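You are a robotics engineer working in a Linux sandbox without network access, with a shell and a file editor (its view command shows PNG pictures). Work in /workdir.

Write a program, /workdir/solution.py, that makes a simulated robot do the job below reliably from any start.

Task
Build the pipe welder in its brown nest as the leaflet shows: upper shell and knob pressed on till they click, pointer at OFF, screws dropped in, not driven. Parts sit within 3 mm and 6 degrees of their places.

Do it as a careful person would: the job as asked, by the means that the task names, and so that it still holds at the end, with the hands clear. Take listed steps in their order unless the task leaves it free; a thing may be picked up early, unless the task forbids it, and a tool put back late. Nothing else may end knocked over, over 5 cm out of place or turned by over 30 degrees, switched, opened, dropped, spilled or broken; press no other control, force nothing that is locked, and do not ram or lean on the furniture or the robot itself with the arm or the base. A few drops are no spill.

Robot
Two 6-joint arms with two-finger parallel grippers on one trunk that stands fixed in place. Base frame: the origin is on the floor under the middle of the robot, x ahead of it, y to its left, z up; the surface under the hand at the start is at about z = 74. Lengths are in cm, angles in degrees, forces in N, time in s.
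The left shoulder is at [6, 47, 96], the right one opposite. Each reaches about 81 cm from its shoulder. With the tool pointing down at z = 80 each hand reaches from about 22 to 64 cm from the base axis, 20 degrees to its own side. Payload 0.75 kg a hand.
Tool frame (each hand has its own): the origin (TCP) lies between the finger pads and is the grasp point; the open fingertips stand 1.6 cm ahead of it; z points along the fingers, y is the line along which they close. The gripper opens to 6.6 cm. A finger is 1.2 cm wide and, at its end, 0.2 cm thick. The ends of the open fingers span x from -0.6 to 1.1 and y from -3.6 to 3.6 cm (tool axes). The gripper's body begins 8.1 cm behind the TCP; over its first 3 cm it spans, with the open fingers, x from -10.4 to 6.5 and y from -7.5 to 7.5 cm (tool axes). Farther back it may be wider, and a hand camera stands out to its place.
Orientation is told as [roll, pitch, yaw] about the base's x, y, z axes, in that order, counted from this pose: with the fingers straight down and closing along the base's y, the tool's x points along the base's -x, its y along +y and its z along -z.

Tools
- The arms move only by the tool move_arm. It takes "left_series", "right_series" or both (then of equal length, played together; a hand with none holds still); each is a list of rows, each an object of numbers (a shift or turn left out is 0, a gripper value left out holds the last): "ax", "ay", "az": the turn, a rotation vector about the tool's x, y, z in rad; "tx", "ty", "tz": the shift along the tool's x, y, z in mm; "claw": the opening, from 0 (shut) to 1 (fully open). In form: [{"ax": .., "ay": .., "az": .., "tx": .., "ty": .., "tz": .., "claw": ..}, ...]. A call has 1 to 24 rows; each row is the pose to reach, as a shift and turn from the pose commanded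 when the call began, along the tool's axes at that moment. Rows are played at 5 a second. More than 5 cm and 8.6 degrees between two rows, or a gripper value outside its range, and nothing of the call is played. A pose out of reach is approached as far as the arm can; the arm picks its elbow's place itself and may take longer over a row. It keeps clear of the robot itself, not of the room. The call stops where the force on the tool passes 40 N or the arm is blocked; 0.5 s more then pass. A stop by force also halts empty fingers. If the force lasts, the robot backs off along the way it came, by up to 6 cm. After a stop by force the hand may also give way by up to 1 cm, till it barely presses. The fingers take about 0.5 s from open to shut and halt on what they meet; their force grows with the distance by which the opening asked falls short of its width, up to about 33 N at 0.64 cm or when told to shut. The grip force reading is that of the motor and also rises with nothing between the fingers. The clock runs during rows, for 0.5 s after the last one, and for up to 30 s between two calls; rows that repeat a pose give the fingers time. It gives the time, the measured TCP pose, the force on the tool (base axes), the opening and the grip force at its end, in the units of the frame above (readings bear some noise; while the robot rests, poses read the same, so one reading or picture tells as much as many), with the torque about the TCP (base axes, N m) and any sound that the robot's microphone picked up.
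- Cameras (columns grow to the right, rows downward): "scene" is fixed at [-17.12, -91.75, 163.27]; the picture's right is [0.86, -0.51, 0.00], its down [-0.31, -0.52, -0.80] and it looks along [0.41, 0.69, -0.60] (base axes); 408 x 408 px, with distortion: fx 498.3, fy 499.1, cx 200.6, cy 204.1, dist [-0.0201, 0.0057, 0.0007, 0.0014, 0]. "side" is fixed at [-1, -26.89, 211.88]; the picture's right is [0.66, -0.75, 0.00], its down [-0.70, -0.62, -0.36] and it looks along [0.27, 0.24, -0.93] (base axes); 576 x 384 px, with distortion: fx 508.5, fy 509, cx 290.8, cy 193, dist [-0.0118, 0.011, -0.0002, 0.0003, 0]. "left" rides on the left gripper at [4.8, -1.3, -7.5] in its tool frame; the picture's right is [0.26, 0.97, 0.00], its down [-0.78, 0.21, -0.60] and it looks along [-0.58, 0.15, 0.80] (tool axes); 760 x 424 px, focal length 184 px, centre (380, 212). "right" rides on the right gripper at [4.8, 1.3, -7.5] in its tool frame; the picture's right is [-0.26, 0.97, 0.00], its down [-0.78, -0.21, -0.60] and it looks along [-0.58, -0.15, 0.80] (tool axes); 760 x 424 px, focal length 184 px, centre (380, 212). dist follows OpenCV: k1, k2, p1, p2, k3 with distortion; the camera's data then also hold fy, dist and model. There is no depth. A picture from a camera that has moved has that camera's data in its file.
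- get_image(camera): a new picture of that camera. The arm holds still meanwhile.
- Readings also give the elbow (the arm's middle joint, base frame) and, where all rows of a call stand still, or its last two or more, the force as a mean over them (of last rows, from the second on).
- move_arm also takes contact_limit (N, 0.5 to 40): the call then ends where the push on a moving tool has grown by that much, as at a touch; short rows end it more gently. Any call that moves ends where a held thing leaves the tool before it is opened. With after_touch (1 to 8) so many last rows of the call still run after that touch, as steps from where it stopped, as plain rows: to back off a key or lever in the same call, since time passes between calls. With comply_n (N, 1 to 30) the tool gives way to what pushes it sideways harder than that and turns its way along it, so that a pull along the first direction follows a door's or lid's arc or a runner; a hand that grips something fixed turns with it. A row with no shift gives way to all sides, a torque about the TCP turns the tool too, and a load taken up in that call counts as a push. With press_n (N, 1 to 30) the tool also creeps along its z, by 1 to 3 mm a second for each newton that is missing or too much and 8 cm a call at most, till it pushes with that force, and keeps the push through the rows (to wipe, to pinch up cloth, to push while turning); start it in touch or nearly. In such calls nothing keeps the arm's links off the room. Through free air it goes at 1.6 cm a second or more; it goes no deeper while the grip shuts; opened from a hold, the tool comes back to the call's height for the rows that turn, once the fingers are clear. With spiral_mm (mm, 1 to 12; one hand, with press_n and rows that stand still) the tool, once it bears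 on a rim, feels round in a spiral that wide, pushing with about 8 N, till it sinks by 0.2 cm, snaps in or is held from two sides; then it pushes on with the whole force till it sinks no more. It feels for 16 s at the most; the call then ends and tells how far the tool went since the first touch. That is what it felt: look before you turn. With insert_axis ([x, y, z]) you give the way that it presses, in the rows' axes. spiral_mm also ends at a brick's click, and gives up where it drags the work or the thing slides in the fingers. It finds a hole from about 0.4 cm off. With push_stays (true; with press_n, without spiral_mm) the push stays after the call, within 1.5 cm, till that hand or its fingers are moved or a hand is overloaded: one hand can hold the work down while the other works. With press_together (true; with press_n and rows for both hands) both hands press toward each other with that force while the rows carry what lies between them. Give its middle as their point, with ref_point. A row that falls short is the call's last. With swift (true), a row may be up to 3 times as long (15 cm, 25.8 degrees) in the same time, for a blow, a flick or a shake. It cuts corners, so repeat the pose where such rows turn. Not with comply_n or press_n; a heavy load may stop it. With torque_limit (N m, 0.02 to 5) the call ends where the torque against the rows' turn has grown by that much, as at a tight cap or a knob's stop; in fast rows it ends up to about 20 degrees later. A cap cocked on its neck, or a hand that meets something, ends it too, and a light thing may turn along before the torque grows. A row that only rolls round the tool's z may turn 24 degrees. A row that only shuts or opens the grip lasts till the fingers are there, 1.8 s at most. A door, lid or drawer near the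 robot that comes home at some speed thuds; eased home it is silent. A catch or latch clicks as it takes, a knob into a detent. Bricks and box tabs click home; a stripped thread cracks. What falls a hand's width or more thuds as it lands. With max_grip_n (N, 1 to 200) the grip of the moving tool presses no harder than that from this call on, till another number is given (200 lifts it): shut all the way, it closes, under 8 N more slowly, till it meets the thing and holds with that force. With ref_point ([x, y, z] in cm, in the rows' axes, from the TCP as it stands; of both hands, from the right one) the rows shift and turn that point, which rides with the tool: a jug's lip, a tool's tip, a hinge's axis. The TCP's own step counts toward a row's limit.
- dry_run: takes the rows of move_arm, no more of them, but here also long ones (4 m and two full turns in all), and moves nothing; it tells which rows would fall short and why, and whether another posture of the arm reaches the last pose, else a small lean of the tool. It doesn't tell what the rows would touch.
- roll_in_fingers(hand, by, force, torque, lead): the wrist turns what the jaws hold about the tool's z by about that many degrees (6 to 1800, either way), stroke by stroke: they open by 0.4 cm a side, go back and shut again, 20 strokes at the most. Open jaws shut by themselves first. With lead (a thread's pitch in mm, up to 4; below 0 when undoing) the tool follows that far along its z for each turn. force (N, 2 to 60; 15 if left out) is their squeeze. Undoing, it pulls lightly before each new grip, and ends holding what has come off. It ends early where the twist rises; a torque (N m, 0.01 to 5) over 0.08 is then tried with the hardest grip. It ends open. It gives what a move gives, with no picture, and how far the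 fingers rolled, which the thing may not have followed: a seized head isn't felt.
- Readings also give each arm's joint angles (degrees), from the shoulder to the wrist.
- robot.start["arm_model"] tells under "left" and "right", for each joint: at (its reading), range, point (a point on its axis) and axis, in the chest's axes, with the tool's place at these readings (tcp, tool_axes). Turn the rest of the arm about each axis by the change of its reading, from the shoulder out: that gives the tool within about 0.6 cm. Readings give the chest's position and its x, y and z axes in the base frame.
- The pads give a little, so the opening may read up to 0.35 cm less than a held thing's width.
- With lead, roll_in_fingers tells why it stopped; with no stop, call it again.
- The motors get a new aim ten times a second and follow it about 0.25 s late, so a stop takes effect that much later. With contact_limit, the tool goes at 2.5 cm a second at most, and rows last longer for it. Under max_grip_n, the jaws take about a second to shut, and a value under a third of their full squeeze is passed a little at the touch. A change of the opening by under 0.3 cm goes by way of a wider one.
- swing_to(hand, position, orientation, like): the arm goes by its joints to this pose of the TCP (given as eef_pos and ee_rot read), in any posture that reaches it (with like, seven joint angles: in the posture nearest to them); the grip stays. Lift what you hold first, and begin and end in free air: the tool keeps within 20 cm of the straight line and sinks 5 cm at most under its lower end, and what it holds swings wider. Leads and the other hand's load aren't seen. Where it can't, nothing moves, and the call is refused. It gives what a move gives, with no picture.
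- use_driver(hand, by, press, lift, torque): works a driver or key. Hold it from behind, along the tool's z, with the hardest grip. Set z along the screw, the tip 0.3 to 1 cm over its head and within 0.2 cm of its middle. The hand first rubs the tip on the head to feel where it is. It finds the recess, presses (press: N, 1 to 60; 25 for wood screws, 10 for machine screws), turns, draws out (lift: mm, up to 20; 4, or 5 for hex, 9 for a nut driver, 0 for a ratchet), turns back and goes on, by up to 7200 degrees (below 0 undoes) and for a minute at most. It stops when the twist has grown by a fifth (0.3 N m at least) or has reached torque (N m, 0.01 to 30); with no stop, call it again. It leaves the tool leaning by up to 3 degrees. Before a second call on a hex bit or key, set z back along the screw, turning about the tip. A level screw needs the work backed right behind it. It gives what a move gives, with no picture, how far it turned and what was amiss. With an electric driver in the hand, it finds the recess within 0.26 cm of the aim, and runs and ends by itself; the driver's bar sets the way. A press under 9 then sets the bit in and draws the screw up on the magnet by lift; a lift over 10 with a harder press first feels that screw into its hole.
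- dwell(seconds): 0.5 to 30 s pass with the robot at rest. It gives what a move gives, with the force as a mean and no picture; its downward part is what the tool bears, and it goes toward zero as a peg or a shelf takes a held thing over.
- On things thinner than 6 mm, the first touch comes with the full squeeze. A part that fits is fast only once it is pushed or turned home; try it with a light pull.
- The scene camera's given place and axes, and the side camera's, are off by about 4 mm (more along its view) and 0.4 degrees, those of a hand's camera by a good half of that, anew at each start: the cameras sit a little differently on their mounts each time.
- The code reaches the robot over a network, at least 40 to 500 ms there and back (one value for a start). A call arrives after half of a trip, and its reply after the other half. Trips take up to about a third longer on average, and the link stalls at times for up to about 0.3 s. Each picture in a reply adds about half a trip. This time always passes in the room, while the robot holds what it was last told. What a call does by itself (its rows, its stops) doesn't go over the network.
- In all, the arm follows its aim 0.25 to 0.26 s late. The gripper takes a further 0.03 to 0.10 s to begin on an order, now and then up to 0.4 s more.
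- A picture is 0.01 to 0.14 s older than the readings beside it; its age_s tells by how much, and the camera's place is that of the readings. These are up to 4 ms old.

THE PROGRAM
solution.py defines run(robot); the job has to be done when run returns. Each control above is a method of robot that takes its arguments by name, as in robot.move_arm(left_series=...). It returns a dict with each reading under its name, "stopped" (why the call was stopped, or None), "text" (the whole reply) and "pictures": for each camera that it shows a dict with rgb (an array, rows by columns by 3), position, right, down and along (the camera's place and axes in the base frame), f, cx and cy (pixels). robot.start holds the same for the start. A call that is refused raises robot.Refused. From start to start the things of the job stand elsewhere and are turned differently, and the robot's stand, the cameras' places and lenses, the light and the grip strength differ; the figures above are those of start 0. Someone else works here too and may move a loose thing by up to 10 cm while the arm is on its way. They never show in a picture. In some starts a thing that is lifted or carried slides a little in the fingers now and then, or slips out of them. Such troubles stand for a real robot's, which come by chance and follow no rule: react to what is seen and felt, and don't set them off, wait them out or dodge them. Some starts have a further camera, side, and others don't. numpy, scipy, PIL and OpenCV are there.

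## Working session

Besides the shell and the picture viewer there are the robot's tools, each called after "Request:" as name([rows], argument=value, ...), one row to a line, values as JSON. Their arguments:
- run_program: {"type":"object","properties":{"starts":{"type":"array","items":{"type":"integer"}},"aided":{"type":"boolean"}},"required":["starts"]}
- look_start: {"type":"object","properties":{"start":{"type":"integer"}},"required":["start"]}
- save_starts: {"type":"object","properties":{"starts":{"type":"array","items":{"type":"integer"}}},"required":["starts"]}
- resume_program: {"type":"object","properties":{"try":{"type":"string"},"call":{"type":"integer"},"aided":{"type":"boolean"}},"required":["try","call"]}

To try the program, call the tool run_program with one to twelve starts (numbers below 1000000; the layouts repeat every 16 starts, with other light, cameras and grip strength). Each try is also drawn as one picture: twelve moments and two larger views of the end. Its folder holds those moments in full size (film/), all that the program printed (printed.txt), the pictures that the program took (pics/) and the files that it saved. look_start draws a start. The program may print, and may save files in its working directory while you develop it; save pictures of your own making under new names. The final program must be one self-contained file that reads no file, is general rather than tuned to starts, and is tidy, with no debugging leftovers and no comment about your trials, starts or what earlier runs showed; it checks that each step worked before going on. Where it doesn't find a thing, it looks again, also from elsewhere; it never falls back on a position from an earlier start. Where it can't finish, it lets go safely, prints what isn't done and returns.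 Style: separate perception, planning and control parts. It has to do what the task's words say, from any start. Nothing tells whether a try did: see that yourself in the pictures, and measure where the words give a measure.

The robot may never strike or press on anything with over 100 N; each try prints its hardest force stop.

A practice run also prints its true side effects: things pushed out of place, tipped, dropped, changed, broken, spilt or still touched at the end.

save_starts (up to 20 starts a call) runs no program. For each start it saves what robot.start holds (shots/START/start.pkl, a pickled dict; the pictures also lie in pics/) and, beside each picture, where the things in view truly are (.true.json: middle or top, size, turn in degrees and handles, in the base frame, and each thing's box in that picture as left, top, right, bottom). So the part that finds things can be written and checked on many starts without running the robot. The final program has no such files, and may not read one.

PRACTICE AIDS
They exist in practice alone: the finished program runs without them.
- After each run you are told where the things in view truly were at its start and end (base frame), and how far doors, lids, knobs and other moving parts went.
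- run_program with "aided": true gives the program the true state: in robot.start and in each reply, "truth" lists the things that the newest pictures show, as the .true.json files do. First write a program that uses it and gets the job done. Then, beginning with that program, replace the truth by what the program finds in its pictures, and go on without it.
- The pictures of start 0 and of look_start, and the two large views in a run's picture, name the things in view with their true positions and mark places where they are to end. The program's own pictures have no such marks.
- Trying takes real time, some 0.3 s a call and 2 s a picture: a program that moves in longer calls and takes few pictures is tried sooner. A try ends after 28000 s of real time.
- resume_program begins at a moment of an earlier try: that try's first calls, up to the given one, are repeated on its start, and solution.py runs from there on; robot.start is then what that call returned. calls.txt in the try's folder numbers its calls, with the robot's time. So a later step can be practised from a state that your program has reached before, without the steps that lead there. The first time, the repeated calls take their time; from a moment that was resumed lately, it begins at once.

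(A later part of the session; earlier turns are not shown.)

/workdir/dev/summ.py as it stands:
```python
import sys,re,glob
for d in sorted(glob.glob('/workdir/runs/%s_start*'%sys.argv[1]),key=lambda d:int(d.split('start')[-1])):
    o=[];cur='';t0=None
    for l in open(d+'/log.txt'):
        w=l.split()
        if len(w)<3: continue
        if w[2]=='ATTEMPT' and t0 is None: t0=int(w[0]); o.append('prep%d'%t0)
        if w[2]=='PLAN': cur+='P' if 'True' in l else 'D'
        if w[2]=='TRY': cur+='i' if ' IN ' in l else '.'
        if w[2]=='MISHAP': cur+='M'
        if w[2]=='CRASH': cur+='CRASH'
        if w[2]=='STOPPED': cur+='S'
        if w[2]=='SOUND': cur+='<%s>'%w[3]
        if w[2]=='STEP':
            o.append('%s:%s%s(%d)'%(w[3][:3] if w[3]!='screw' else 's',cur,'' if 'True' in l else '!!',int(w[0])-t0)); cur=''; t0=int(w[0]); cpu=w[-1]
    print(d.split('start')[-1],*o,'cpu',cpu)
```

Request:
run_program(starts=[32,33,34,35,36,37,38,39,40,41,42,43], aided=true)

```text
start 32: the program ran to its end; ended at 1857 s after 1300 calls; force stops 0; side effects: none; picture: runs/026_start32/film.png
truly, at the start (base frame, cm): lower shell middle [32.2, 34.4, 74.9], turned -92.0 degrees; heater unit middle [55.9, 24.5, 75.8], turned 88.0 degrees; lamp keeper middle [28.6, -10.1, 74.6], turned -45.0 degrees; shaft bush middle [42.8, -27.2, 74.6], turned -102.0 degrees; dial thermostat middle [55.0, -13.7, 76.1], turned -174.0 degrees; terminal block middle [63.6, -31.3, 75.0], turned 80.0 degrees; blue capacitor middle [35.0, -38.5, 75.0], turned -126.0 degrees; rocker switch middle [41.3, -18.4, 74.8], turned -116.0 degrees; mains inlet middle [60.5, -11.7, 74.8], turned 171.0 degrees; mica shield middle [58.4, -33.0, 76.0], turned -90.0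 degrees; upper shell middle [34.9, -28.7, 74.9], turned -90.0 degrees; pointer knob middle [52.2, -37.9, 75.4], turned 94.0 degrees; black test lead middle [38.7, -52.6, 74.2]; black test plug middle [52.1, -50.0, 74.6], turned -90.0 degrees; leaflet middle [74.7, 7.3, 87.3], turned -87.0 degrees
truly, at the end (base frame, cm): lower shell middle [44.2, -6.2, 75.9], turned -90.0 degrees; heater unit middle [47.0, 8.7, 76.9], turned -90.0 degrees; lamp keeper middle [47.0, -2.3, 76.5], turned 87.0 degrees; dial thermostat middle [41.9, -1.3, 77.5], turned -90.0 degrees; terminal block middle [46.9, -5.6, 76.4], turned 90.0 degrees; blue capacitor middle [46.9, -7.5, 76.4], turned -90.0 degrees; rocker switch middle [48.5, -9.6, 77.0], turned 0.0 degrees; mains inlet middle [46.7, -12.8, 77.0], turned -90.0 degrees; mica shield middle [47.0, -0.4, 76.8], turned -90.0 degrees; shell screw middle [35.0, -0.8, 74.2], turned 64.0 degrees; shell screw middle [40.0, -6.7, 75.2], turned 158.0 degrees; upper shell middle [44.2, -6.2, 77.9], turned -90.0 degrees; pointer knob middle [41.4, -1.3, 79.7], turned -90.0 degrees; black test lead middle [38.7, -52.6, 74.2]; green test lead middle [38.7, -63.4, 74.2]; black test plug middle [52.1, -50.0, 74.6], turned -90.0 degrees
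bad ['screw 3', 'screw 4']

start 33: the program ran to its end; ended at 2021 s after 1038 calls; force stops 0; side effects: none; picture: runs/026_start33/film.png
truly, at the start (base frame, cm): lower shell middle [31.7, 28.6, 74.9], turned -90.0 degrees; heater unit middle [48.3, 17.2, 75.8], turned -42.0 degrees; green indicator middle [42.7, -26.6, 76.2], turned -90.0 degrees; red indicator middle [42.7, -31.2, 76.2], turned -90.0 degrees; lamp keeper middle [31.9, -37.4, 74.6], turned -10.0 degrees; shaft bush middle [48.3, -24.5, 75.2], turned 22.0 degrees; dial thermostat middle [58.2, -8.1, 76.1], turned 19.0 degrees; terminal block middle [24.6, -11.0, 75.0], turned -118.0 degrees; blue capacitor middle [58.0, -38.3, 74.4], turned -12.0 degrees; rocker switch middle [64.6, -31.5, 74.8], turned -14.0 degrees; mains inlet middle [49.8, -28.5, 75.4], turned 2.0 degrees; mica shield middle [53.4, -38.0, 76.0], turned -90.0 degrees; upper shell middle [28.5, -25.6, 74.9], turned 85.0 degrees; pointer knob middle [45.1, -35.5, 75.4], turned -10.0 degrees; leaflet middle [72.6, -1.2, 87.3], turned -89.0 degrees
truly, at the end (base frame, cm): lower shell middle [39.2, -11.2, 75.9], turned -90.0 degrees; heater unit middle [42.0, 3.7, 76.9], turned -90.0 degrees; lamp keeper middle [42.0, -7.3, 76.5], turned -91.0 degrees; dial thermostat middle [36.9, -6.3, 77.5], turned -90.0 degrees; terminal block middle [41.9, -10.6, 76.4], turned 90.0 degrees; blue capacitor middle [41.9, -12.5, 76.4], turned 90.0 degrees; rocker switch middle [43.4, -14.6, 77.0], turned 0.0 degrees; mains inlet middle [41.7, -17.8, 77.0], turned -90.0 degrees; mica shield middle [42.0, -5.3, 76.8], turned -90.0 degrees; shell screw middle [35.7, -1.7, 75.2], turned 152.0 degrees;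 shell screw middle [34.3, -5.0, 78.2], turned 180.0 degrees; upper shell middle [39.2, -11.2, 77.9], turned -90.0 degrees; pointer knob middle [36.4, -6.3, 79.7], turned -90.0 degrees; black test lead middle [33.7, -57.6, 74.2]; black test plug middle [47.1, -55.0, 74.6], turned -90.0 degrees; black test plug middle [47.1, -60.2, 74.6], turned -90.0 degrees
bad ['screw 1', 'screw 4']

start 34: the program ran to its end; ended at 1849 s after 997 calls; force stops 0; side effects: none; picture: runs/026_start34/film.png
truly, at the start (base frame, cm): lower shell middle [30.3, 34.2, 74.9], turned -156.0 degrees; heater unit middle [45.8, 12.2, 75.8], turned 0.0 degrees; green indicator middle [42.7, -26.6, 76.2], turned -90.0 degrees; red indicator middle [42.7, -31.2, 76.2], turned -90.0 degrees; lamp keeper middle [63.0, -34.9, 74.6], turned -105.0 degrees; shaft bush middle [35.9, -23.2, 74.6], turned 17.0 degrees; dial thermostat middle [50.8, -29.1, 76.7], turned 13.0 degrees; terminal block middle [56.3, -20.1, 75.0], turned 28.0 degrees; blue capacitor middle [47.9, -0.7, 75.0], turned -85.0 degrees; rocker switch middle [38.4, -27.8, 74.8], turned -172.0 degrees; mains inlet middle [67.7, -32.4, 74.8], turned -8.0 degrees; mica shield middle [53.4, -38.0, 76.0], turned -90.0 degrees; upper shell middle [28.2, -34.4, 74.9], turned -103.0 degrees; pointer knob middle [47.5, -36.8, 75.4], turned 108.0 degrees; leaflet middle [71.8, -0.3, 87.3], turned -86.0 degrees
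truly, at the end (base frame, cm): lower shell middle [39.2, -11.2, 75.9], turned -89.0 degrees; heater unit middle [42.0, 3.7, 76.9], turned -90.0 degrees; lamp keeper middle [41.9, -7.3, 76.5], turned -92.0 degrees; dial thermostat middle [36.9, -6.3, 77.5], turned -89.0 degrees; terminal block middle [41.9, -10.6, 76.4], turned 91.0 degrees; blue capacitor middle [41.9, -12.4, 76.4], turned 91.0 degrees; rocker switch middle [43.4, -14.6, 77.0], turned 1.0 degrees; mains inlet middle [41.7, -17.8, 77.0], turned -90.0 degrees; mica shield middle [41.9, -5.3, 76.8], turned -89.0 degrees; shell screw middle [44.1, -6.4, 78.2], turned -91.0 degrees; shell screw middle [39.4, -6.1, 78.2], turned -105.0 degrees; shell screw middle [34.3, -5.0, 78.2], turned 179.0 degrees; shell screw middle [34.2, -7.8, 78.2], turned -90.0 degrees; shell screw middle [42.6, -16.4, 78.2], turned -102.0 degrees; upper shell middle [39.2, -11.2, 77.9], turned -90.0 degrees; pointer knob middle [36.4, -6.3, 79.7], turned -89.0 degrees
bad []

start 35: the program ran to its end; ended at 1293 s after 863 calls; force stops 0; side effects: none; picture: runs/026_start35/film.png
truly, at the start (base frame, cm): lower shell middle [30.7, 33.2, 74.9], turned -100.0 degrees; heater unit middle [48.5, 28.9, 76.0], turned 105.0 degrees; green indicator middle [42.7, -16.6, 76.2], turned -90.0 degrees; red indicator middle [42.7, -21.2, 76.2], turned -90.0 degrees; lamp keeper middle [23.2, -2.0, 74.6], turned -72.0 degrees; shaft bush middle [47.6, 6.2, 74.6], turned -27.0 degrees; dial thermostat middle [47.8, -22.5, 76.7], turned 51.0 degrees; terminal block middle [57.5, -6.9, 75.0], turned -38.0 degrees; blue capacitor middle [35.6, -29.9, 75.0], turned 140.0 degrees; rocker switch middle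 [65.0, -21.0, 74.8], turned -8.0 degrees; mains inlet middle [53.1, -10.1, 74.8], turned 12.0 degrees; mica shield middle [53.4, -28.0, 76.0], turned -90.0 degrees; upper shell middle [29.2, -17.6, 74.9], turned -100.0 degrees; pointer knob middle [44.6, -27.6, 75.4], turned -97.0 degrees; leaflet middle [72.1, 8.5, 87.3], turned -86.0 degrees
truly, at the end (base frame, cm): lower shell middle [39.2, -1.2, 75.9], turned -90.0 degrees; heater unit middle [42.0, 13.7, 76.9], turned -90.0 degrees; lamp keeper middle [42.0, 2.7, 76.5], turned 86.0 degrees; shaft bush middle [36.5, 3.7, 77.5], turned 97.0 degrees; dial thermostat middle [36.9, 3.7, 77.5], turned -90.0 degrees; blue capacitor middle [41.9, -2.5, 76.4], turned -90.0 degrees; rocker switch middle [43.4, -4.7, 77.0], turned 0.0 degrees; mains inlet middle [41.7, -7.8, 77.0], turned -90.0 degrees; shell screw middle [44.1, 3.4, 78.2], turned 166.0 degrees; shell screw middle [34.2, 2.1, 78.2], turned -88.0 degrees; shell screw middle [42.6, -6.5, 78.2], turned -88.0 degrees; upper shell middle [39.2, -1.2, 77.9], turned -90.0 degrees; pointer knob middle [36.4, 3.7, 79.7], turned -90.0 degrees; black test lead middle [33.7, -47.6, 74.2]; green test lead middle [33.7, -58.4, 74.2]; black test plug middle [47.1, -45.0, 74.6], turned -90.0 degrees
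bad []

start 36: the program ran to its end; ended at 1793 s after 1041 calls; force stops 1, the hardest at 45 N; side effects: none; picture: runs/026_start36/film.png
truly, at the start (base frame, cm): lower shell middle [34.2, 28.7, 74.9], turned -173.0 degrees; heater unit middle [54.2, 30.2, 76.1], turned -12.0 degrees; green indicator middle [47.7, -26.6, 76.2], turned -90.0 degrees; red indicator middle [47.7, -31.2, 76.2], turned -90.0 degrees; lamp keeper middle [32.3, -11.8, 74.6], turned 73.0 degrees; shaft bush middle [52.3, -36.7, 75.2], turned -106.0 degrees; dial thermostat middle [54.1, -29.6, 76.7], turned 165.0 degrees; terminal block middle [54.1, -21.4, 75.0], turned -92.0 degrees; blue capacitor middle [66.3, -30.9, 75.0], turned -29.0 degrees; rocker switch middle [75.3, -32.5, 74.8], turned -171.0 degrees; mains inlet middle [43.3, -31.0, 74.8], turned 84.0 degrees; mica shield middle [58.4, -38.0, 76.0], turned -90.0 degrees; upper shell middle [34.1, -30.9, 74.9], turned -89.0 degrees; pointer knob middle [41.1, -42.7, 74.8], turned -174.0 degrees
truly, at the end (base frame, cm): lower shell middle [44.2, -11.2, 75.9], turned -90.0 degrees; heater unit middle [47.2, 3.8, 76.9], turned -92.0 degrees; lamp keeper middle [46.9, -7.3, 76.5], turned 87.0 degrees; shaft bush middle [41.4, -6.2, 77.5], turned -71.0 degrees; dial thermostat middle [41.9, -6.2, 77.5], turned -90.0 degrees; blue capacitor middle [46.8, -12.4, 76.4], turned 90.0 degrees; rocker switch middle [48.4, -14.6, 77.0], turned 0.0 degrees; mica shield middle [46.9, -5.3, 76.8], turned -89.0 degrees; shell screw middle [42.1, -1.9, 75.2], turned 31.0 degrees; shell screw middle [44.3, -6.0, 78.2], turned -126.0 degrees; shell screw middle [39.2, -4.9, 78.2], turned -170.0 degrees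; shell screw middle [39.2, -7.9, 78.2], turned -62.0 degrees; shell screw middle [47.6, -16.4, 78.2], turned -92.0 degrees; upper shell middle [44.2, -11.2, 77.9], turned -90.0 degrees; pointer knob middle [41.4, -6.2, 79.7], turned -86.0 degrees; black test lead middle [38.7, -57.6, 74.2]
bad ['screw 1']

start 37: the program ran to its end; ended at 1268 s after 768 calls; force stops 1, the hardest at 40 N; side effects: none; picture: runs/026_start37/film.png
truly, at the start (base frame, cm): lower shell middle [33.8, 26.1, 74.9], turned -101.0 degrees; heater unit middle [51.0, 22.3, 75.8], turned 10.0 degrees; green indicator middle [47.7, -26.6, 76.2], turned -90.0 degrees; red indicator middle [47.7, -31.2, 76.2], turned -90.0 degrees; lamp keeper middle [29.6, -16.1, 74.6], turned -95.0 degrees; shaft bush middle [55.4, -27.9, 75.2], turned -151.0 degrees; dial thermostat middle [31.3, -9.9, 76.1], turned -55.0 degrees; terminal block middle [51.6, -25.3, 75.6], turned 110.0 degrees; blue capacitor middle [53.4, -35.1, 75.6], turned 43.0 degrees; rocker switch middle [36.9, -42.8, 74.8], turned 31.0 degrees; mains inlet middle [49.1, -34.9, 75.4], turned -10.0 degrees; mica shield middle [58.4, -38.0, 76.0], turned -90.0 degrees; upper shell middle [32.7, -31.6, 74.9], turned -95.0 degrees; pointer knob middle [54.9, -44.3, 74.8], turned 65.0 degrees; black test plug middle [52.1, -55.0, 74.6], turned -90.0 degrees; black test lead middle [38.7, -57.6, 74.2]
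truly, at the end (base frame, cm): lower shell middle [44.2, -11.2, 75.9], turned -90.0 degrees; heater unit middle [46.9, 3.7, 76.9], turned -90.0 degrees; lamp keeper middle [46.9, -7.3, 76.5], turned -92.0 degrees; shaft bush middle [41.4, -6.3, 77.5], turned -121.0 degrees; dial thermostat middle [41.8, -6.3, 77.5], turned -90.0 degrees; terminal block middle [46.8, -10.6, 76.4], turned 90.0 degrees; blue capacitor middle [46.9, -12.5, 76.4], turned 90.0 degrees; rocker switch middle [48.4, -14.6, 77.0], turned 0.0 degrees; mains inlet middle [46.7, -17.8, 77.0], turned -90.0 degrees; shell screw middle [49.1, -6.6, 78.2], turned -93.0 degrees; shell screw middle [44.3, -6.0, 78.2], turned -104.0 degrees; shell screw middle [57.5, -3.2, 76.1], turned -115.0 degrees; shell screw middle [39.1, -7.9, 78.2], turned -104.0 degrees; shell screw middle [47.6, -16.5, 78.2], turned -77.0 degrees; upper shell middle [44.2, -11.2, 77.9], turned -90.0 degrees; pointer knob middle [41.3, -6.3, 79.7], turned -90.0 degrees
bad ['screw 3']

start 38: the program ran to its end; ended at 1171 s after 770 calls; force stops 0; side effects: none; picture: runs/026_start38/film.png
truly, at the start (base frame, cm): lower shell middle [31.3, 42.9, 74.9], turned 2.0 degrees; heater unit middle [54.7, 29.2, 75.8], turned 83.0 degrees; green indicator middle [42.7, -26.6, 76.2], turned -90.0 degrees; red indicator middle [42.7, -31.2, 76.2], turned -90.0 degrees; lamp keeper middle [50.4, -18.8, 74.6], turned 121.0 degrees; shaft bush middle [62.0, -29.9, 74.6], turned 126.0 degrees; dial thermostat middle [56.6, -18.9, 76.1], turned 59.0 degrees; terminal block middle [46.5, -29.4, 75.6], turned -26.0 degrees; blue capacitor middle [25.9, -22.7, 75.0], turned -132.0 degrees; rocker switch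 middle [43.2, -23.4, 75.2], turned -30.0 degrees; mains inlet middle [60.8, -34.4, 74.8], turned 5.0 degrees; mica shield middle [53.4, -38.0, 76.0], turned -90.0 degrees; upper shell middle [28.5, -33.3, 74.9], turned -87.0 degrees; pointer knob middle [33.3, -44.3, 74.8], turned -160.0 degrees; leaflet middle [70.6, -2.9, 87.3], turned -89.0 degrees
truly, at the end (base frame, cm): lower shell middle [39.2, -11.2, 75.9], turned -90.0 degrees; heater unit middle [41.9, 3.8, 76.9], turned -89.0 degrees; lamp keeper middle [41.9, -7.3, 76.5], turned 85.0 degrees; shaft bush middle [36.4, -6.3, 77.5], turned -97.0 degrees; dial thermostat middle [36.9, -6.3, 77.5], turned -90.0 degrees; terminal block middle [41.9, -10.6, 76.4], turned -90.0 degrees; blue capacitor middle [41.8, -12.4, 76.4], turned -90.0 degrees; mains inlet middle [41.7, -17.8, 77.0], turned -89.0 degrees; mica shield middle [42.0, -5.3, 76.8], turned -90.0 degrees; shell screw middle [44.0, -6.5, 78.2], turned -90.0 degrees; shell screw middle [39.3, -6.0, 78.2], turned -105.0 degrees; shell screw middle [34.3, -5.0, 78.2], turned -13.0 degrees; shell screw middle [34.2, -8.0, 78.2], turned -89.0 degrees; shell screw middle [42.7, -16.5, 78.2], turned -105.0 degrees; upper shell middle [39.2, -11.2, 77.9], turned -90.0 degrees; pointer knob middle [36.4, -6.3, 79.7], turned -90.0 degrees
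bad []

start 39: the program ran to its end; ended at 1344 s after 816 calls; force stops 3, the hardest at 40 N; side effects: none; picture: runs/026_start39/film.png
truly, at the start (base frame, cm): lower shell middle [32.3, 33.8, 74.9], turned -86.0 degrees; heater unit middle [54.5, 36.6, 75.9], turned 124.0 degrees; green indicator middle [47.7, -21.6, 76.2], turned -90.0 degrees; red indicator middle [47.7, -26.2, 76.2], turned -90.0 degrees; lamp keeper middle [31.1, -14.0, 74.6], turned 85.0 degrees; shaft bush middle [66.6, -35.8, 74.6], turned -168.0 degrees; dial thermostat middle [58.3, -14.0, 76.1], turned -2.0 degrees; terminal block middle [53.1, -37.1, 75.6], turned 117.0 degrees; blue capacitor middle [50.5, -32.0, 75.6], turned -141.0 degrees; rocker switch middle [28.7, -10.0, 74.8], turned -15.0 degrees; mains inlet middle [57.9, -29.7, 75.4], turned 157.0 degrees; mica shield middle [58.4, -33.0, 76.0], turned -90.0 degrees; upper shell middle [33.9, -27.6, 74.9], turned -85.0 degrees; pointer knob middle [43.6, -34.3, 75.1], turned -125.0 degrees
truly, at the end (base frame, cm): lower shell middle [44.2, -6.2, 75.9], turned -90.0 degrees; heater unit middle [47.0, 8.7, 76.9], turned -90.0 degrees; lamp keeper middle [47.0, -2.3, 76.5], turned -96.0 degrees; shaft bush middle [41.4, -1.3, 77.5], turned -139.0 degrees; dial thermostat middle [41.9, -1.3, 77.5], turned -90.0 degrees; terminal block middle [46.8, -5.6, 76.4], turned -90.0 degrees; blue capacitor middle [46.8, -7.5, 76.4], turned -89.0 degrees; rocker switch middle [48.4, -9.6, 77.0], turned -1.0 degrees; mains inlet middle [46.7, -12.8, 77.0], turned -90.0 degrees; mica shield middle [47.0, -0.4, 76.8], turned -90.0 degrees; shell screw middle [49.1, -1.5, 78.2], turned -105.0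 degrees; shell screw middle [44.3, -1.0, 78.2], turned -105.0 degrees; shell screw middle [39.4, 0.0, 78.2], turned -60.0 degrees; upper shell middle [44.2, -6.2, 77.9], turned -90.0 degrees; pointer knob middle [41.4, -1.3, 79.7], turned -88.0 degrees; black test lead middle [38.7, -52.6, 74.2]
bad ['screw 5']

start 40: the program ran to its end; ended at 1296 s after 763 calls; force stops 0; side effects: none; picture: runs/026_start40/film.png
truly, at the start (base frame, cm): lower shell middle [30.8, 32.6, 74.9], turned 174.0 degrees; heater unit middle [36.4, 15.2, 75.9], turned 8.0 degrees; green indicator middle [42.7, -36.6, 76.2], turned -90.0 degrees; red indicator middle [42.7, -41.2, 76.2], turned -90.0 degrees; lamp keeper middle [25.5, -29.7, 74.6], turned -149.0 degrees; shaft bush middle [63.3, -46.6, 74.6], turned -110.0 degrees; dial thermostat middle [38.3, -51.1, 76.4], turned 112.0 degrees; terminal block middle [61.8, -31.3, 75.0], turned 74.0 degrees; blue capacitor middle [52.2, -26.8, 75.0], turned 19.0 degrees; rocker switch middle [57.4, -36.9, 75.1], turned -45.0 degrees; mains inlet middle [25.4, -20.0, 74.8], turned 70.0 degrees; mica shield middle [53.4, -48.0, 76.0], turned -90.0 degrees; upper shell middle [29.2, -43.3, 74.9], turned -89.0 degrees; pointer knob middle [47.4, -52.7, 75.4], turned -164.0 degrees; leaflet middle [69.6, -5.0, 87.3], turned -80.0 degrees; black test plug middle [47.1, -65.0, 74.6], turned -90.0 degrees
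truly, at the end (base frame, cm): lower shell middle [39.2, -21.2, 75.9], turned -90.0 degrees; heater unit middle [41.9, -6.3, 76.9], turned -90.0 degrees; green indicator middle [42.6, -17.4, 76.5], turned -90.0 degrees; red indicator middle [41.3, -17.3, 76.5], turned -61.0 degrees; lamp keeper middle [42.0, -17.4, 76.5], turned 87.0 degrees; shaft bush middle [36.4, -16.3, 77.5], turned -70.0 degrees; dial thermostat middle [36.9, -16.3, 77.5], turned -90.0 degrees; terminal block middle [41.8, -20.6, 76.4], turned 90.0 degrees; blue capacitor middle [41.9, -22.5, 76.4], turned 90.0 degrees; rocker switch middle [43.4, -24.7, 77.0], turned -1.0 degrees; mains inlet middle [41.6, -27.9, 77.0], turned -90.0 degrees; mica shield middle [41.9, -15.4, 76.8], turned -90.0 degrees; shell screw middle [39.3, -16.1, 78.2], turned -105.0 degrees; shell screw middle [34.3, -15.0, 78.2], turned -150.0 degrees; shell screw middle [34.2, -17.9, 78.2], turned -64.0 degrees; upper shell middle [39.2, -21.3, 77.9], turned -90.0 degrees
bad []

start 41: the program ran to its end; ended at 1290 s after 744 calls; force stops 0; side effects: none; picture: runs/026_start41/film.png
truly, at the start (base frame, cm): lower shell middle [25.8, 23.3, 74.9], turned 98.0 degrees; heater unit middle [44.0, 20.0, 75.8], turned 6.0 degrees; green indicator middle [37.7, -31.6, 76.2], turned -90.0 degrees; red indicator middle [37.7, -36.2, 76.2], turned -90.0 degrees; lamp keeper middle [57.3, -37.3, 74.6], turned -140.0 degrees; shaft bush middle [53.4, -47.0, 74.6], turned 39.0 degrees; dial thermostat middle [22.2, -26.3, 76.1], turned 34.0 degrees; terminal block middle [33.5, -44.1, 75.0], turned -177.0 degrees; blue capacitor middle [45.4, -39.0, 75.6], turned 99.0 degrees; rocker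 switch middle [41.0, -33.5, 75.4], turned 146.0 degrees; mains inlet middle [44.4, -22.4, 74.8], turned 168.0 degrees; mica shield middle [48.4, -43.0, 76.0], turned -90.0 degrees; upper shell middle [23.3, -40.3, 74.9], turned -101.0 degrees; pointer knob middle [34.8, -49.0, 75.1], turned -22.0 degrees; leaflet middle [65.7, -8.6, 87.3], turned -88.0 degrees; black test plug middle [42.1, -60.0, 74.6], turned -90.0 degrees
truly, at the end (base frame, cm): lower shell middle [34.2, -16.2, 75.9], turned -90.0 degrees; heater unit middle [37.0, -1.2, 76.9], turned -90.0 degrees; green indicator middle [37.7, -12.4, 76.5], turned -103.0 degrees; red indicator middle [36.4, -12.3, 76.5], turned -65.0 degrees; lamp keeper middle [37.1, -12.3, 76.5], turned -93.0 degrees; shaft bush middle [31.4, -11.2, 77.5], turned 92.0 degrees; dial thermostat middle [31.9, -11.3, 77.5], turned -90.0 degrees; terminal block middle [36.9, -15.6, 76.4], turned 90.0 degrees; blue capacitor middle [36.9, -17.5, 76.4], turned 89.0 degrees; rocker switch middle [38.4, -19.6, 77.0], turned 0.0 degrees; mains inlet middle [36.7, -22.8, 77.0], turned -90.0 degrees; mica shield middle [37.0, -10.3, 76.8], turned -90.0 degrees; shell screw middle [39.1, -11.5, 78.2], turned -46.0 degrees; shell screw middle [34.4, -11.0, 78.2], turned -105.0 degrees; shell screw middle [29.4, -10.0, 78.2], turned -16.0 degrees; shell screw middle [29.2, -12.8, 78.2], turned -90.0 degrees
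bad []

start 42: the program ran to its end; ended at 1232 s after 738 calls; force stops 0; side effects: none; picture: runs/026_start42/film.png
truly, at the start (base frame, cm): lower shell middle [33.0, 40.2, 74.9], turned -102.0 degrees; heater unit middle [55.0, 22.7, 75.8], turned -65.0 degrees; green indicator middle [47.7, -21.6, 76.2], turned -90.0 degrees; red indicator middle [47.7, -26.2, 76.2], turned -90.0 degrees; lamp keeper middle [61.5, -12.2, 74.6], turned 168.0 degrees; shaft bush middle [62.9, -22.2, 74.6], turned -85.0 degrees; dial thermostat middle [53.5, -22.9, 76.7], turned -152.0 degrees; terminal block middle [51.4, -37.5, 75.6], turned -27.0 degrees; blue capacitor middle [55.0, -39.8, 74.4], turned 91.0 degrees; rocker switch middle [67.8, -37.9, 74.8], turned -177.0 degrees; mains inlet middle [30.3, -5.6, 74.8], turned -99.0 degrees; mica shield middle [58.4, -33.0, 76.0], turned -90.0 degrees; upper shell middle [34.0, -29.4, 74.9], turned -94.0 degrees; pointer knob middle [46.9, -31.0, 75.4], turned -126.0 degrees; black test lead middle [38.7, -52.6, 74.2]
truly, at the end (base frame, cm): lower shell middle [44.2, -6.2, 75.9], turned -90.0 degrees; heater unit middle [46.9, 8.7, 76.9], turned -90.0 degrees; lamp keeper middle [46.9, -2.4, 76.5], turned 86.0 degrees; shaft bush middle [41.4, -1.4, 77.5], turned 83.0 degrees; dial thermostat middle [41.9, -1.3, 77.5], turned -90.0 degrees; blue capacitor middle [46.8, -7.5, 76.4], turned -90.0 degrees; rocker switch middle [48.4, -9.7, 77.0], turned 0.0 degrees; mains inlet middle [46.7, -12.8, 77.0], turned -90.0 degrees; mica shield middle [46.9, -0.4, 76.8], turned -90.0 degrees; shell screw middle [44.3, -1.1, 78.2], turned -105.0 degrees; shell screw middle [39.2, 0.0, 78.2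], turned -59.0 degrees; upper shell middle [44.2, -6.2, 77.9], turned -90.0 degrees; pointer knob middle [41.4, -1.3, 79.7], turned -90.0 degrees; black test lead middle [38.7, -52.6, 74.2]; green test lead middle [38.7, -63.4, 74.2]; black test plug middle [52.1, -50.0, 74.6], turned -90.0 degrees
bad []

start 43: the program ran to its end; ended at 1416 s after 752 calls; force stops 0; side effects: none; picture: runs/026_start43/film.png
truly, at the start (base frame, cm): lower shell middle [30.6, 24.2, 74.9], turned -100.0 degrees; heater unit middle [43.5, 14.9, 76.4], turned 93.0 degrees; green indicator middle [42.7, -31.6, 76.2], turned -90.0 degrees; red indicator middle [42.7, -36.2, 76.2], turned -90.0 degrees; lamp keeper middle [57.6, -47.4, 75.0], turned -89.0 degrees; shaft bush middle [51.0, -19.4, 74.6], turned 139.0 degrees; dial thermostat middle [27.5, -5.8, 76.1], turned 127.0 degrees; terminal block middle [56.6, -36.9, 75.6], turned 118.0 degrees; blue capacitor middle [38.7, -46.2, 75.3], turned 97.0 degrees; rocker switch middle [55.2, -20.1, 74.8], turned 100.0 degrees; mains inlet middle [30.6, -30.1, 74.8], turned 29.0 degrees; mica shield middle [53.4, -43.0, 76.0], turned -90.0 degrees; upper shell middle [29.6, -40.4, 74.9], turned -91.0 degrees; pointer knob middle [38.5, -40.6, 75.1], turned -119.0 degrees; leaflet middle [72.4, -8.4, 87.3], turned -102.0 degrees
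truly, at the end (base frame, cm): lower shell middle [39.2, -16.2, 75.9], turned -90.0 degrees; heater unit middle [42.0, -1.3, 76.9], turned -90.0 degrees; green indicator middle [42.7, -12.4, 76.5], turned -94.0 degrees; red indicator middle [41.3, -12.3, 76.5], turned -63.0 degrees; lamp keeper middle [42.0, -12.3, 76.5], turned -92.0 degrees; shaft bush middle [36.4, -11.2, 77.5], turned 170.0 degrees; dial thermostat middle [36.9, -11.3, 77.5], turned -90.0 degrees; rocker switch middle [43.4, -19.6, 77.0], turned -1.0 degrees; mains inlet middle [41.6, -22.8, 77.0], turned -91.0 degrees; mica shield middle [42.0, -10.4, 76.8], turned -90.0 degrees; shell screw middle [39.3, -11.1, 78.2], turned -112.0 degrees; shell screw middle [34.4, -10.0, 78.2], turned 180.0 degrees; shell screw middle [34.2, -12.8, 78.2], turned -75.0 degrees; upper shell middle [39.2, -16.2, 77.9], turned -90.0 degrees; pointer knob middle [36.4, -11.3, 79.7], turned -92.0 degrees; black test lead middle [33.7, -62.6, 74.2]
bad []
```

```bash
cd /workdir; python dev/summ.py 026
```

```text
32 prep79 low:Pi(79) red:Pi(32) gre:Pi(32) lam:Pi(51) mic:P.i(52) dia:Pi(51) sha:Pi(45) ter:Pi(49) blu:Pi(50) roc:P.i(63) mai:Pi(59) hea:P.i(79) upp:Pi<snap>(58) poi:Pi<snap>(48) s:Pi(40) s:PSMiMMP.i(139) s:Pii....i.....iiiiMiiiii!!(394) s:P.........iiiiiM!!(328) s:PMPSMiPi(124) cpu 148.25
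33 prep97 low:DPi(141) red:Pi(39) gre:Pi(34) lam:Pi(60) mic:P.i(57) dia:DPi(106) sha:Pi(52) ter:P.i(86) blu:DDPi(176) roc:Pi(64) mai:Pi(74) hea:P.MPi(146) upp:Pi<snap>(98) poi:Pi<snap>(48) s:P....MMM!!(284) s:P.i(70) s:P.i(58) s:PSMiiMM!!(252) s:P.i(73) cpu 159.15
34 prep99 low:Pi(100) red:Pi(49) gre:Pi(41) lam:Pi(60) mic:Pi(54) dia:P.i(82) sha:Pi(60) ter:Pi(63) blu:Pi(66) roc:P.i(88) mai:PiiiiiiMPi(287) hea:Pi(75) upp:Pi<snap>(126) poi:PMPMPi<snap>(120) s:Pi(51) s:Pi(41) s:P........i..i.i(216) s:P......i(122) s:Pi(44) cpu 109.82
35 prep77 low:Pi(73) red:Pi(36) gre:Pi(27) lam:Pi(65) mic:P.....i(106) dia:Pi(47) sha:Pi(55) ter:P.i(66) blu:Pi(51) roc:Pi(53) mai:P.iiiiiMPi(195) hea:P.i(83) upp:P.i<snap>(72) poi:Pi<snap>(39) s:Pi(41) s:P..i(60) s:P...i(66) s:Pi(33) s:P.i(42) cpu 104.29
36 prep92 low:DPi(141) red:Pi(34) gre:Pi(35) lam:Pi(57) mic:Pi(48) dia:Pi(65) sha:Pi(49) ter:P.i(64) blu:Pi(70) roc:DPi(120) mai:Pi(56) hea:Pi(70) upp:Pi<snap>(65) poi:Pi<snap>(54) s:PMMMMMMM!!(93) s:Pi(50) s:P.ii.i..i.iiiiii.M....i........i(467) s:PS<pop>MPi<snap>(96) s:P..i(62) cpu 118.52
37 prep80 low:DMDPi(149) red:Pi(29) gre:Pi(27) lam:P.i(69) mic:P...i(80) dia:P.i(65) sha:Pi(48) ter:Pi(44) blu:Pi(54) roc:Pi(56) mai:P.i(65) hea:Pi(49) upp:Pi<snap>(66) poi:Pi<snap>(50) s:Pi(40) s:P.i(47) s:PSMPSMMMPMSMPSM!!(154) s:P.i(57) s:Pi(35) cpu 120.79
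38 prep79 low:Pi(76) red:Pi(37) gre:Pi(31) lam:Pi(52) mic:P.i(42) dia:Pi(51) sha:Pi(46) ter:Pi(45) blu:Pi(48) roc:PMPi(108) mai:Pi(56) hea:Pii(82) upp:Pi<snap>(94) poi:Pi<snap>(38) s:P...i(78) s:P..i(56) s:Pii(53) s:Pi(35) s:P..i(59) cpu 105.69
39 prep81 low:PSMPi(152) red:Pi(37) gre:Pi(34) lam:Pi(57) mic:P.i(58) dia:Pii(75) sha:Pi(48) ter:P.i(75) blu:Pi(66) roc:Pii(77) mai:P..i(81) hea:PMSMPi(94) upp:Pi<snap>(87) poi:Pi<snap>(46) s:Pi(39) s:Pi(37) s:P.i(49) s:P.i(55) s:PSMPSMPSMSMSMSMPM!!(88) cpu 118.05
40 prep86 low:DPi(129) red:Pi(34) gre:Pi(40) lam:Pi(57) mic:P.i(49) dia:Pi(56) sha:Pi(53) ter:P.i(67) blu:P.i(69) roc:Pi(60) mai:Pi(69) hea:Pi(83) upp:P.i<snap>(106) poi:Pi<snap>(47) s:PSMPMPi(90) s:P.i(44) s:Pi(38) s:Pi(38) s:P...i(76) cpu 113.17
41 prep91 low:DPi(130) red:Pi(38) gre:Pi(35) lam:Pi(58) mic:P.i(53) dia:Pi(63) sha:Pi(54) ter:Pi(56) blu:P.i(74) roc:Pi(61) mai:Pi(90) hea:P..i(107) upp:Pi<snap>(55) poi:Pi<snap>(48) s:Pi(41) s:P....i(89) s:P..i(64) s:Pi(38) s:Pi(40) cpu 112.39
42 prep81 low:Pi(76) red:Pi(31) gre:Pi(35) lam:Pi(75) mic:Pi(42) dia:Pi(45) sha:DPi(96) ter:Pi(54) blu:DPi(101) roc:DPi(100) mai:P.i(75) hea:Pi(66) upp:Pi<snap>(68) poi:Pi<snap>(35) s:Pi(35) s:Pi(35) s:Pi(36) s:PSMPi(69) s:P...i(72) cpu 114.57
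43 prep96 low:DPi(141) red:Pi(40) gre:Pi(32) lam:Pi(61) mic:P.i(66) dia:Pi(67) sha:Pi(56) ter:Pi(64) blu:Pii(83) roc:Pi(64) mai:PMPi..i(178) hea:Pi(71) upp:Pi<snap>(74) poi:Pi<snap>(58) s:P.i(52) s:Pi.i(68) s:Pi(46) s:P.i(52) s:Pi(42) cpu 125.56
```

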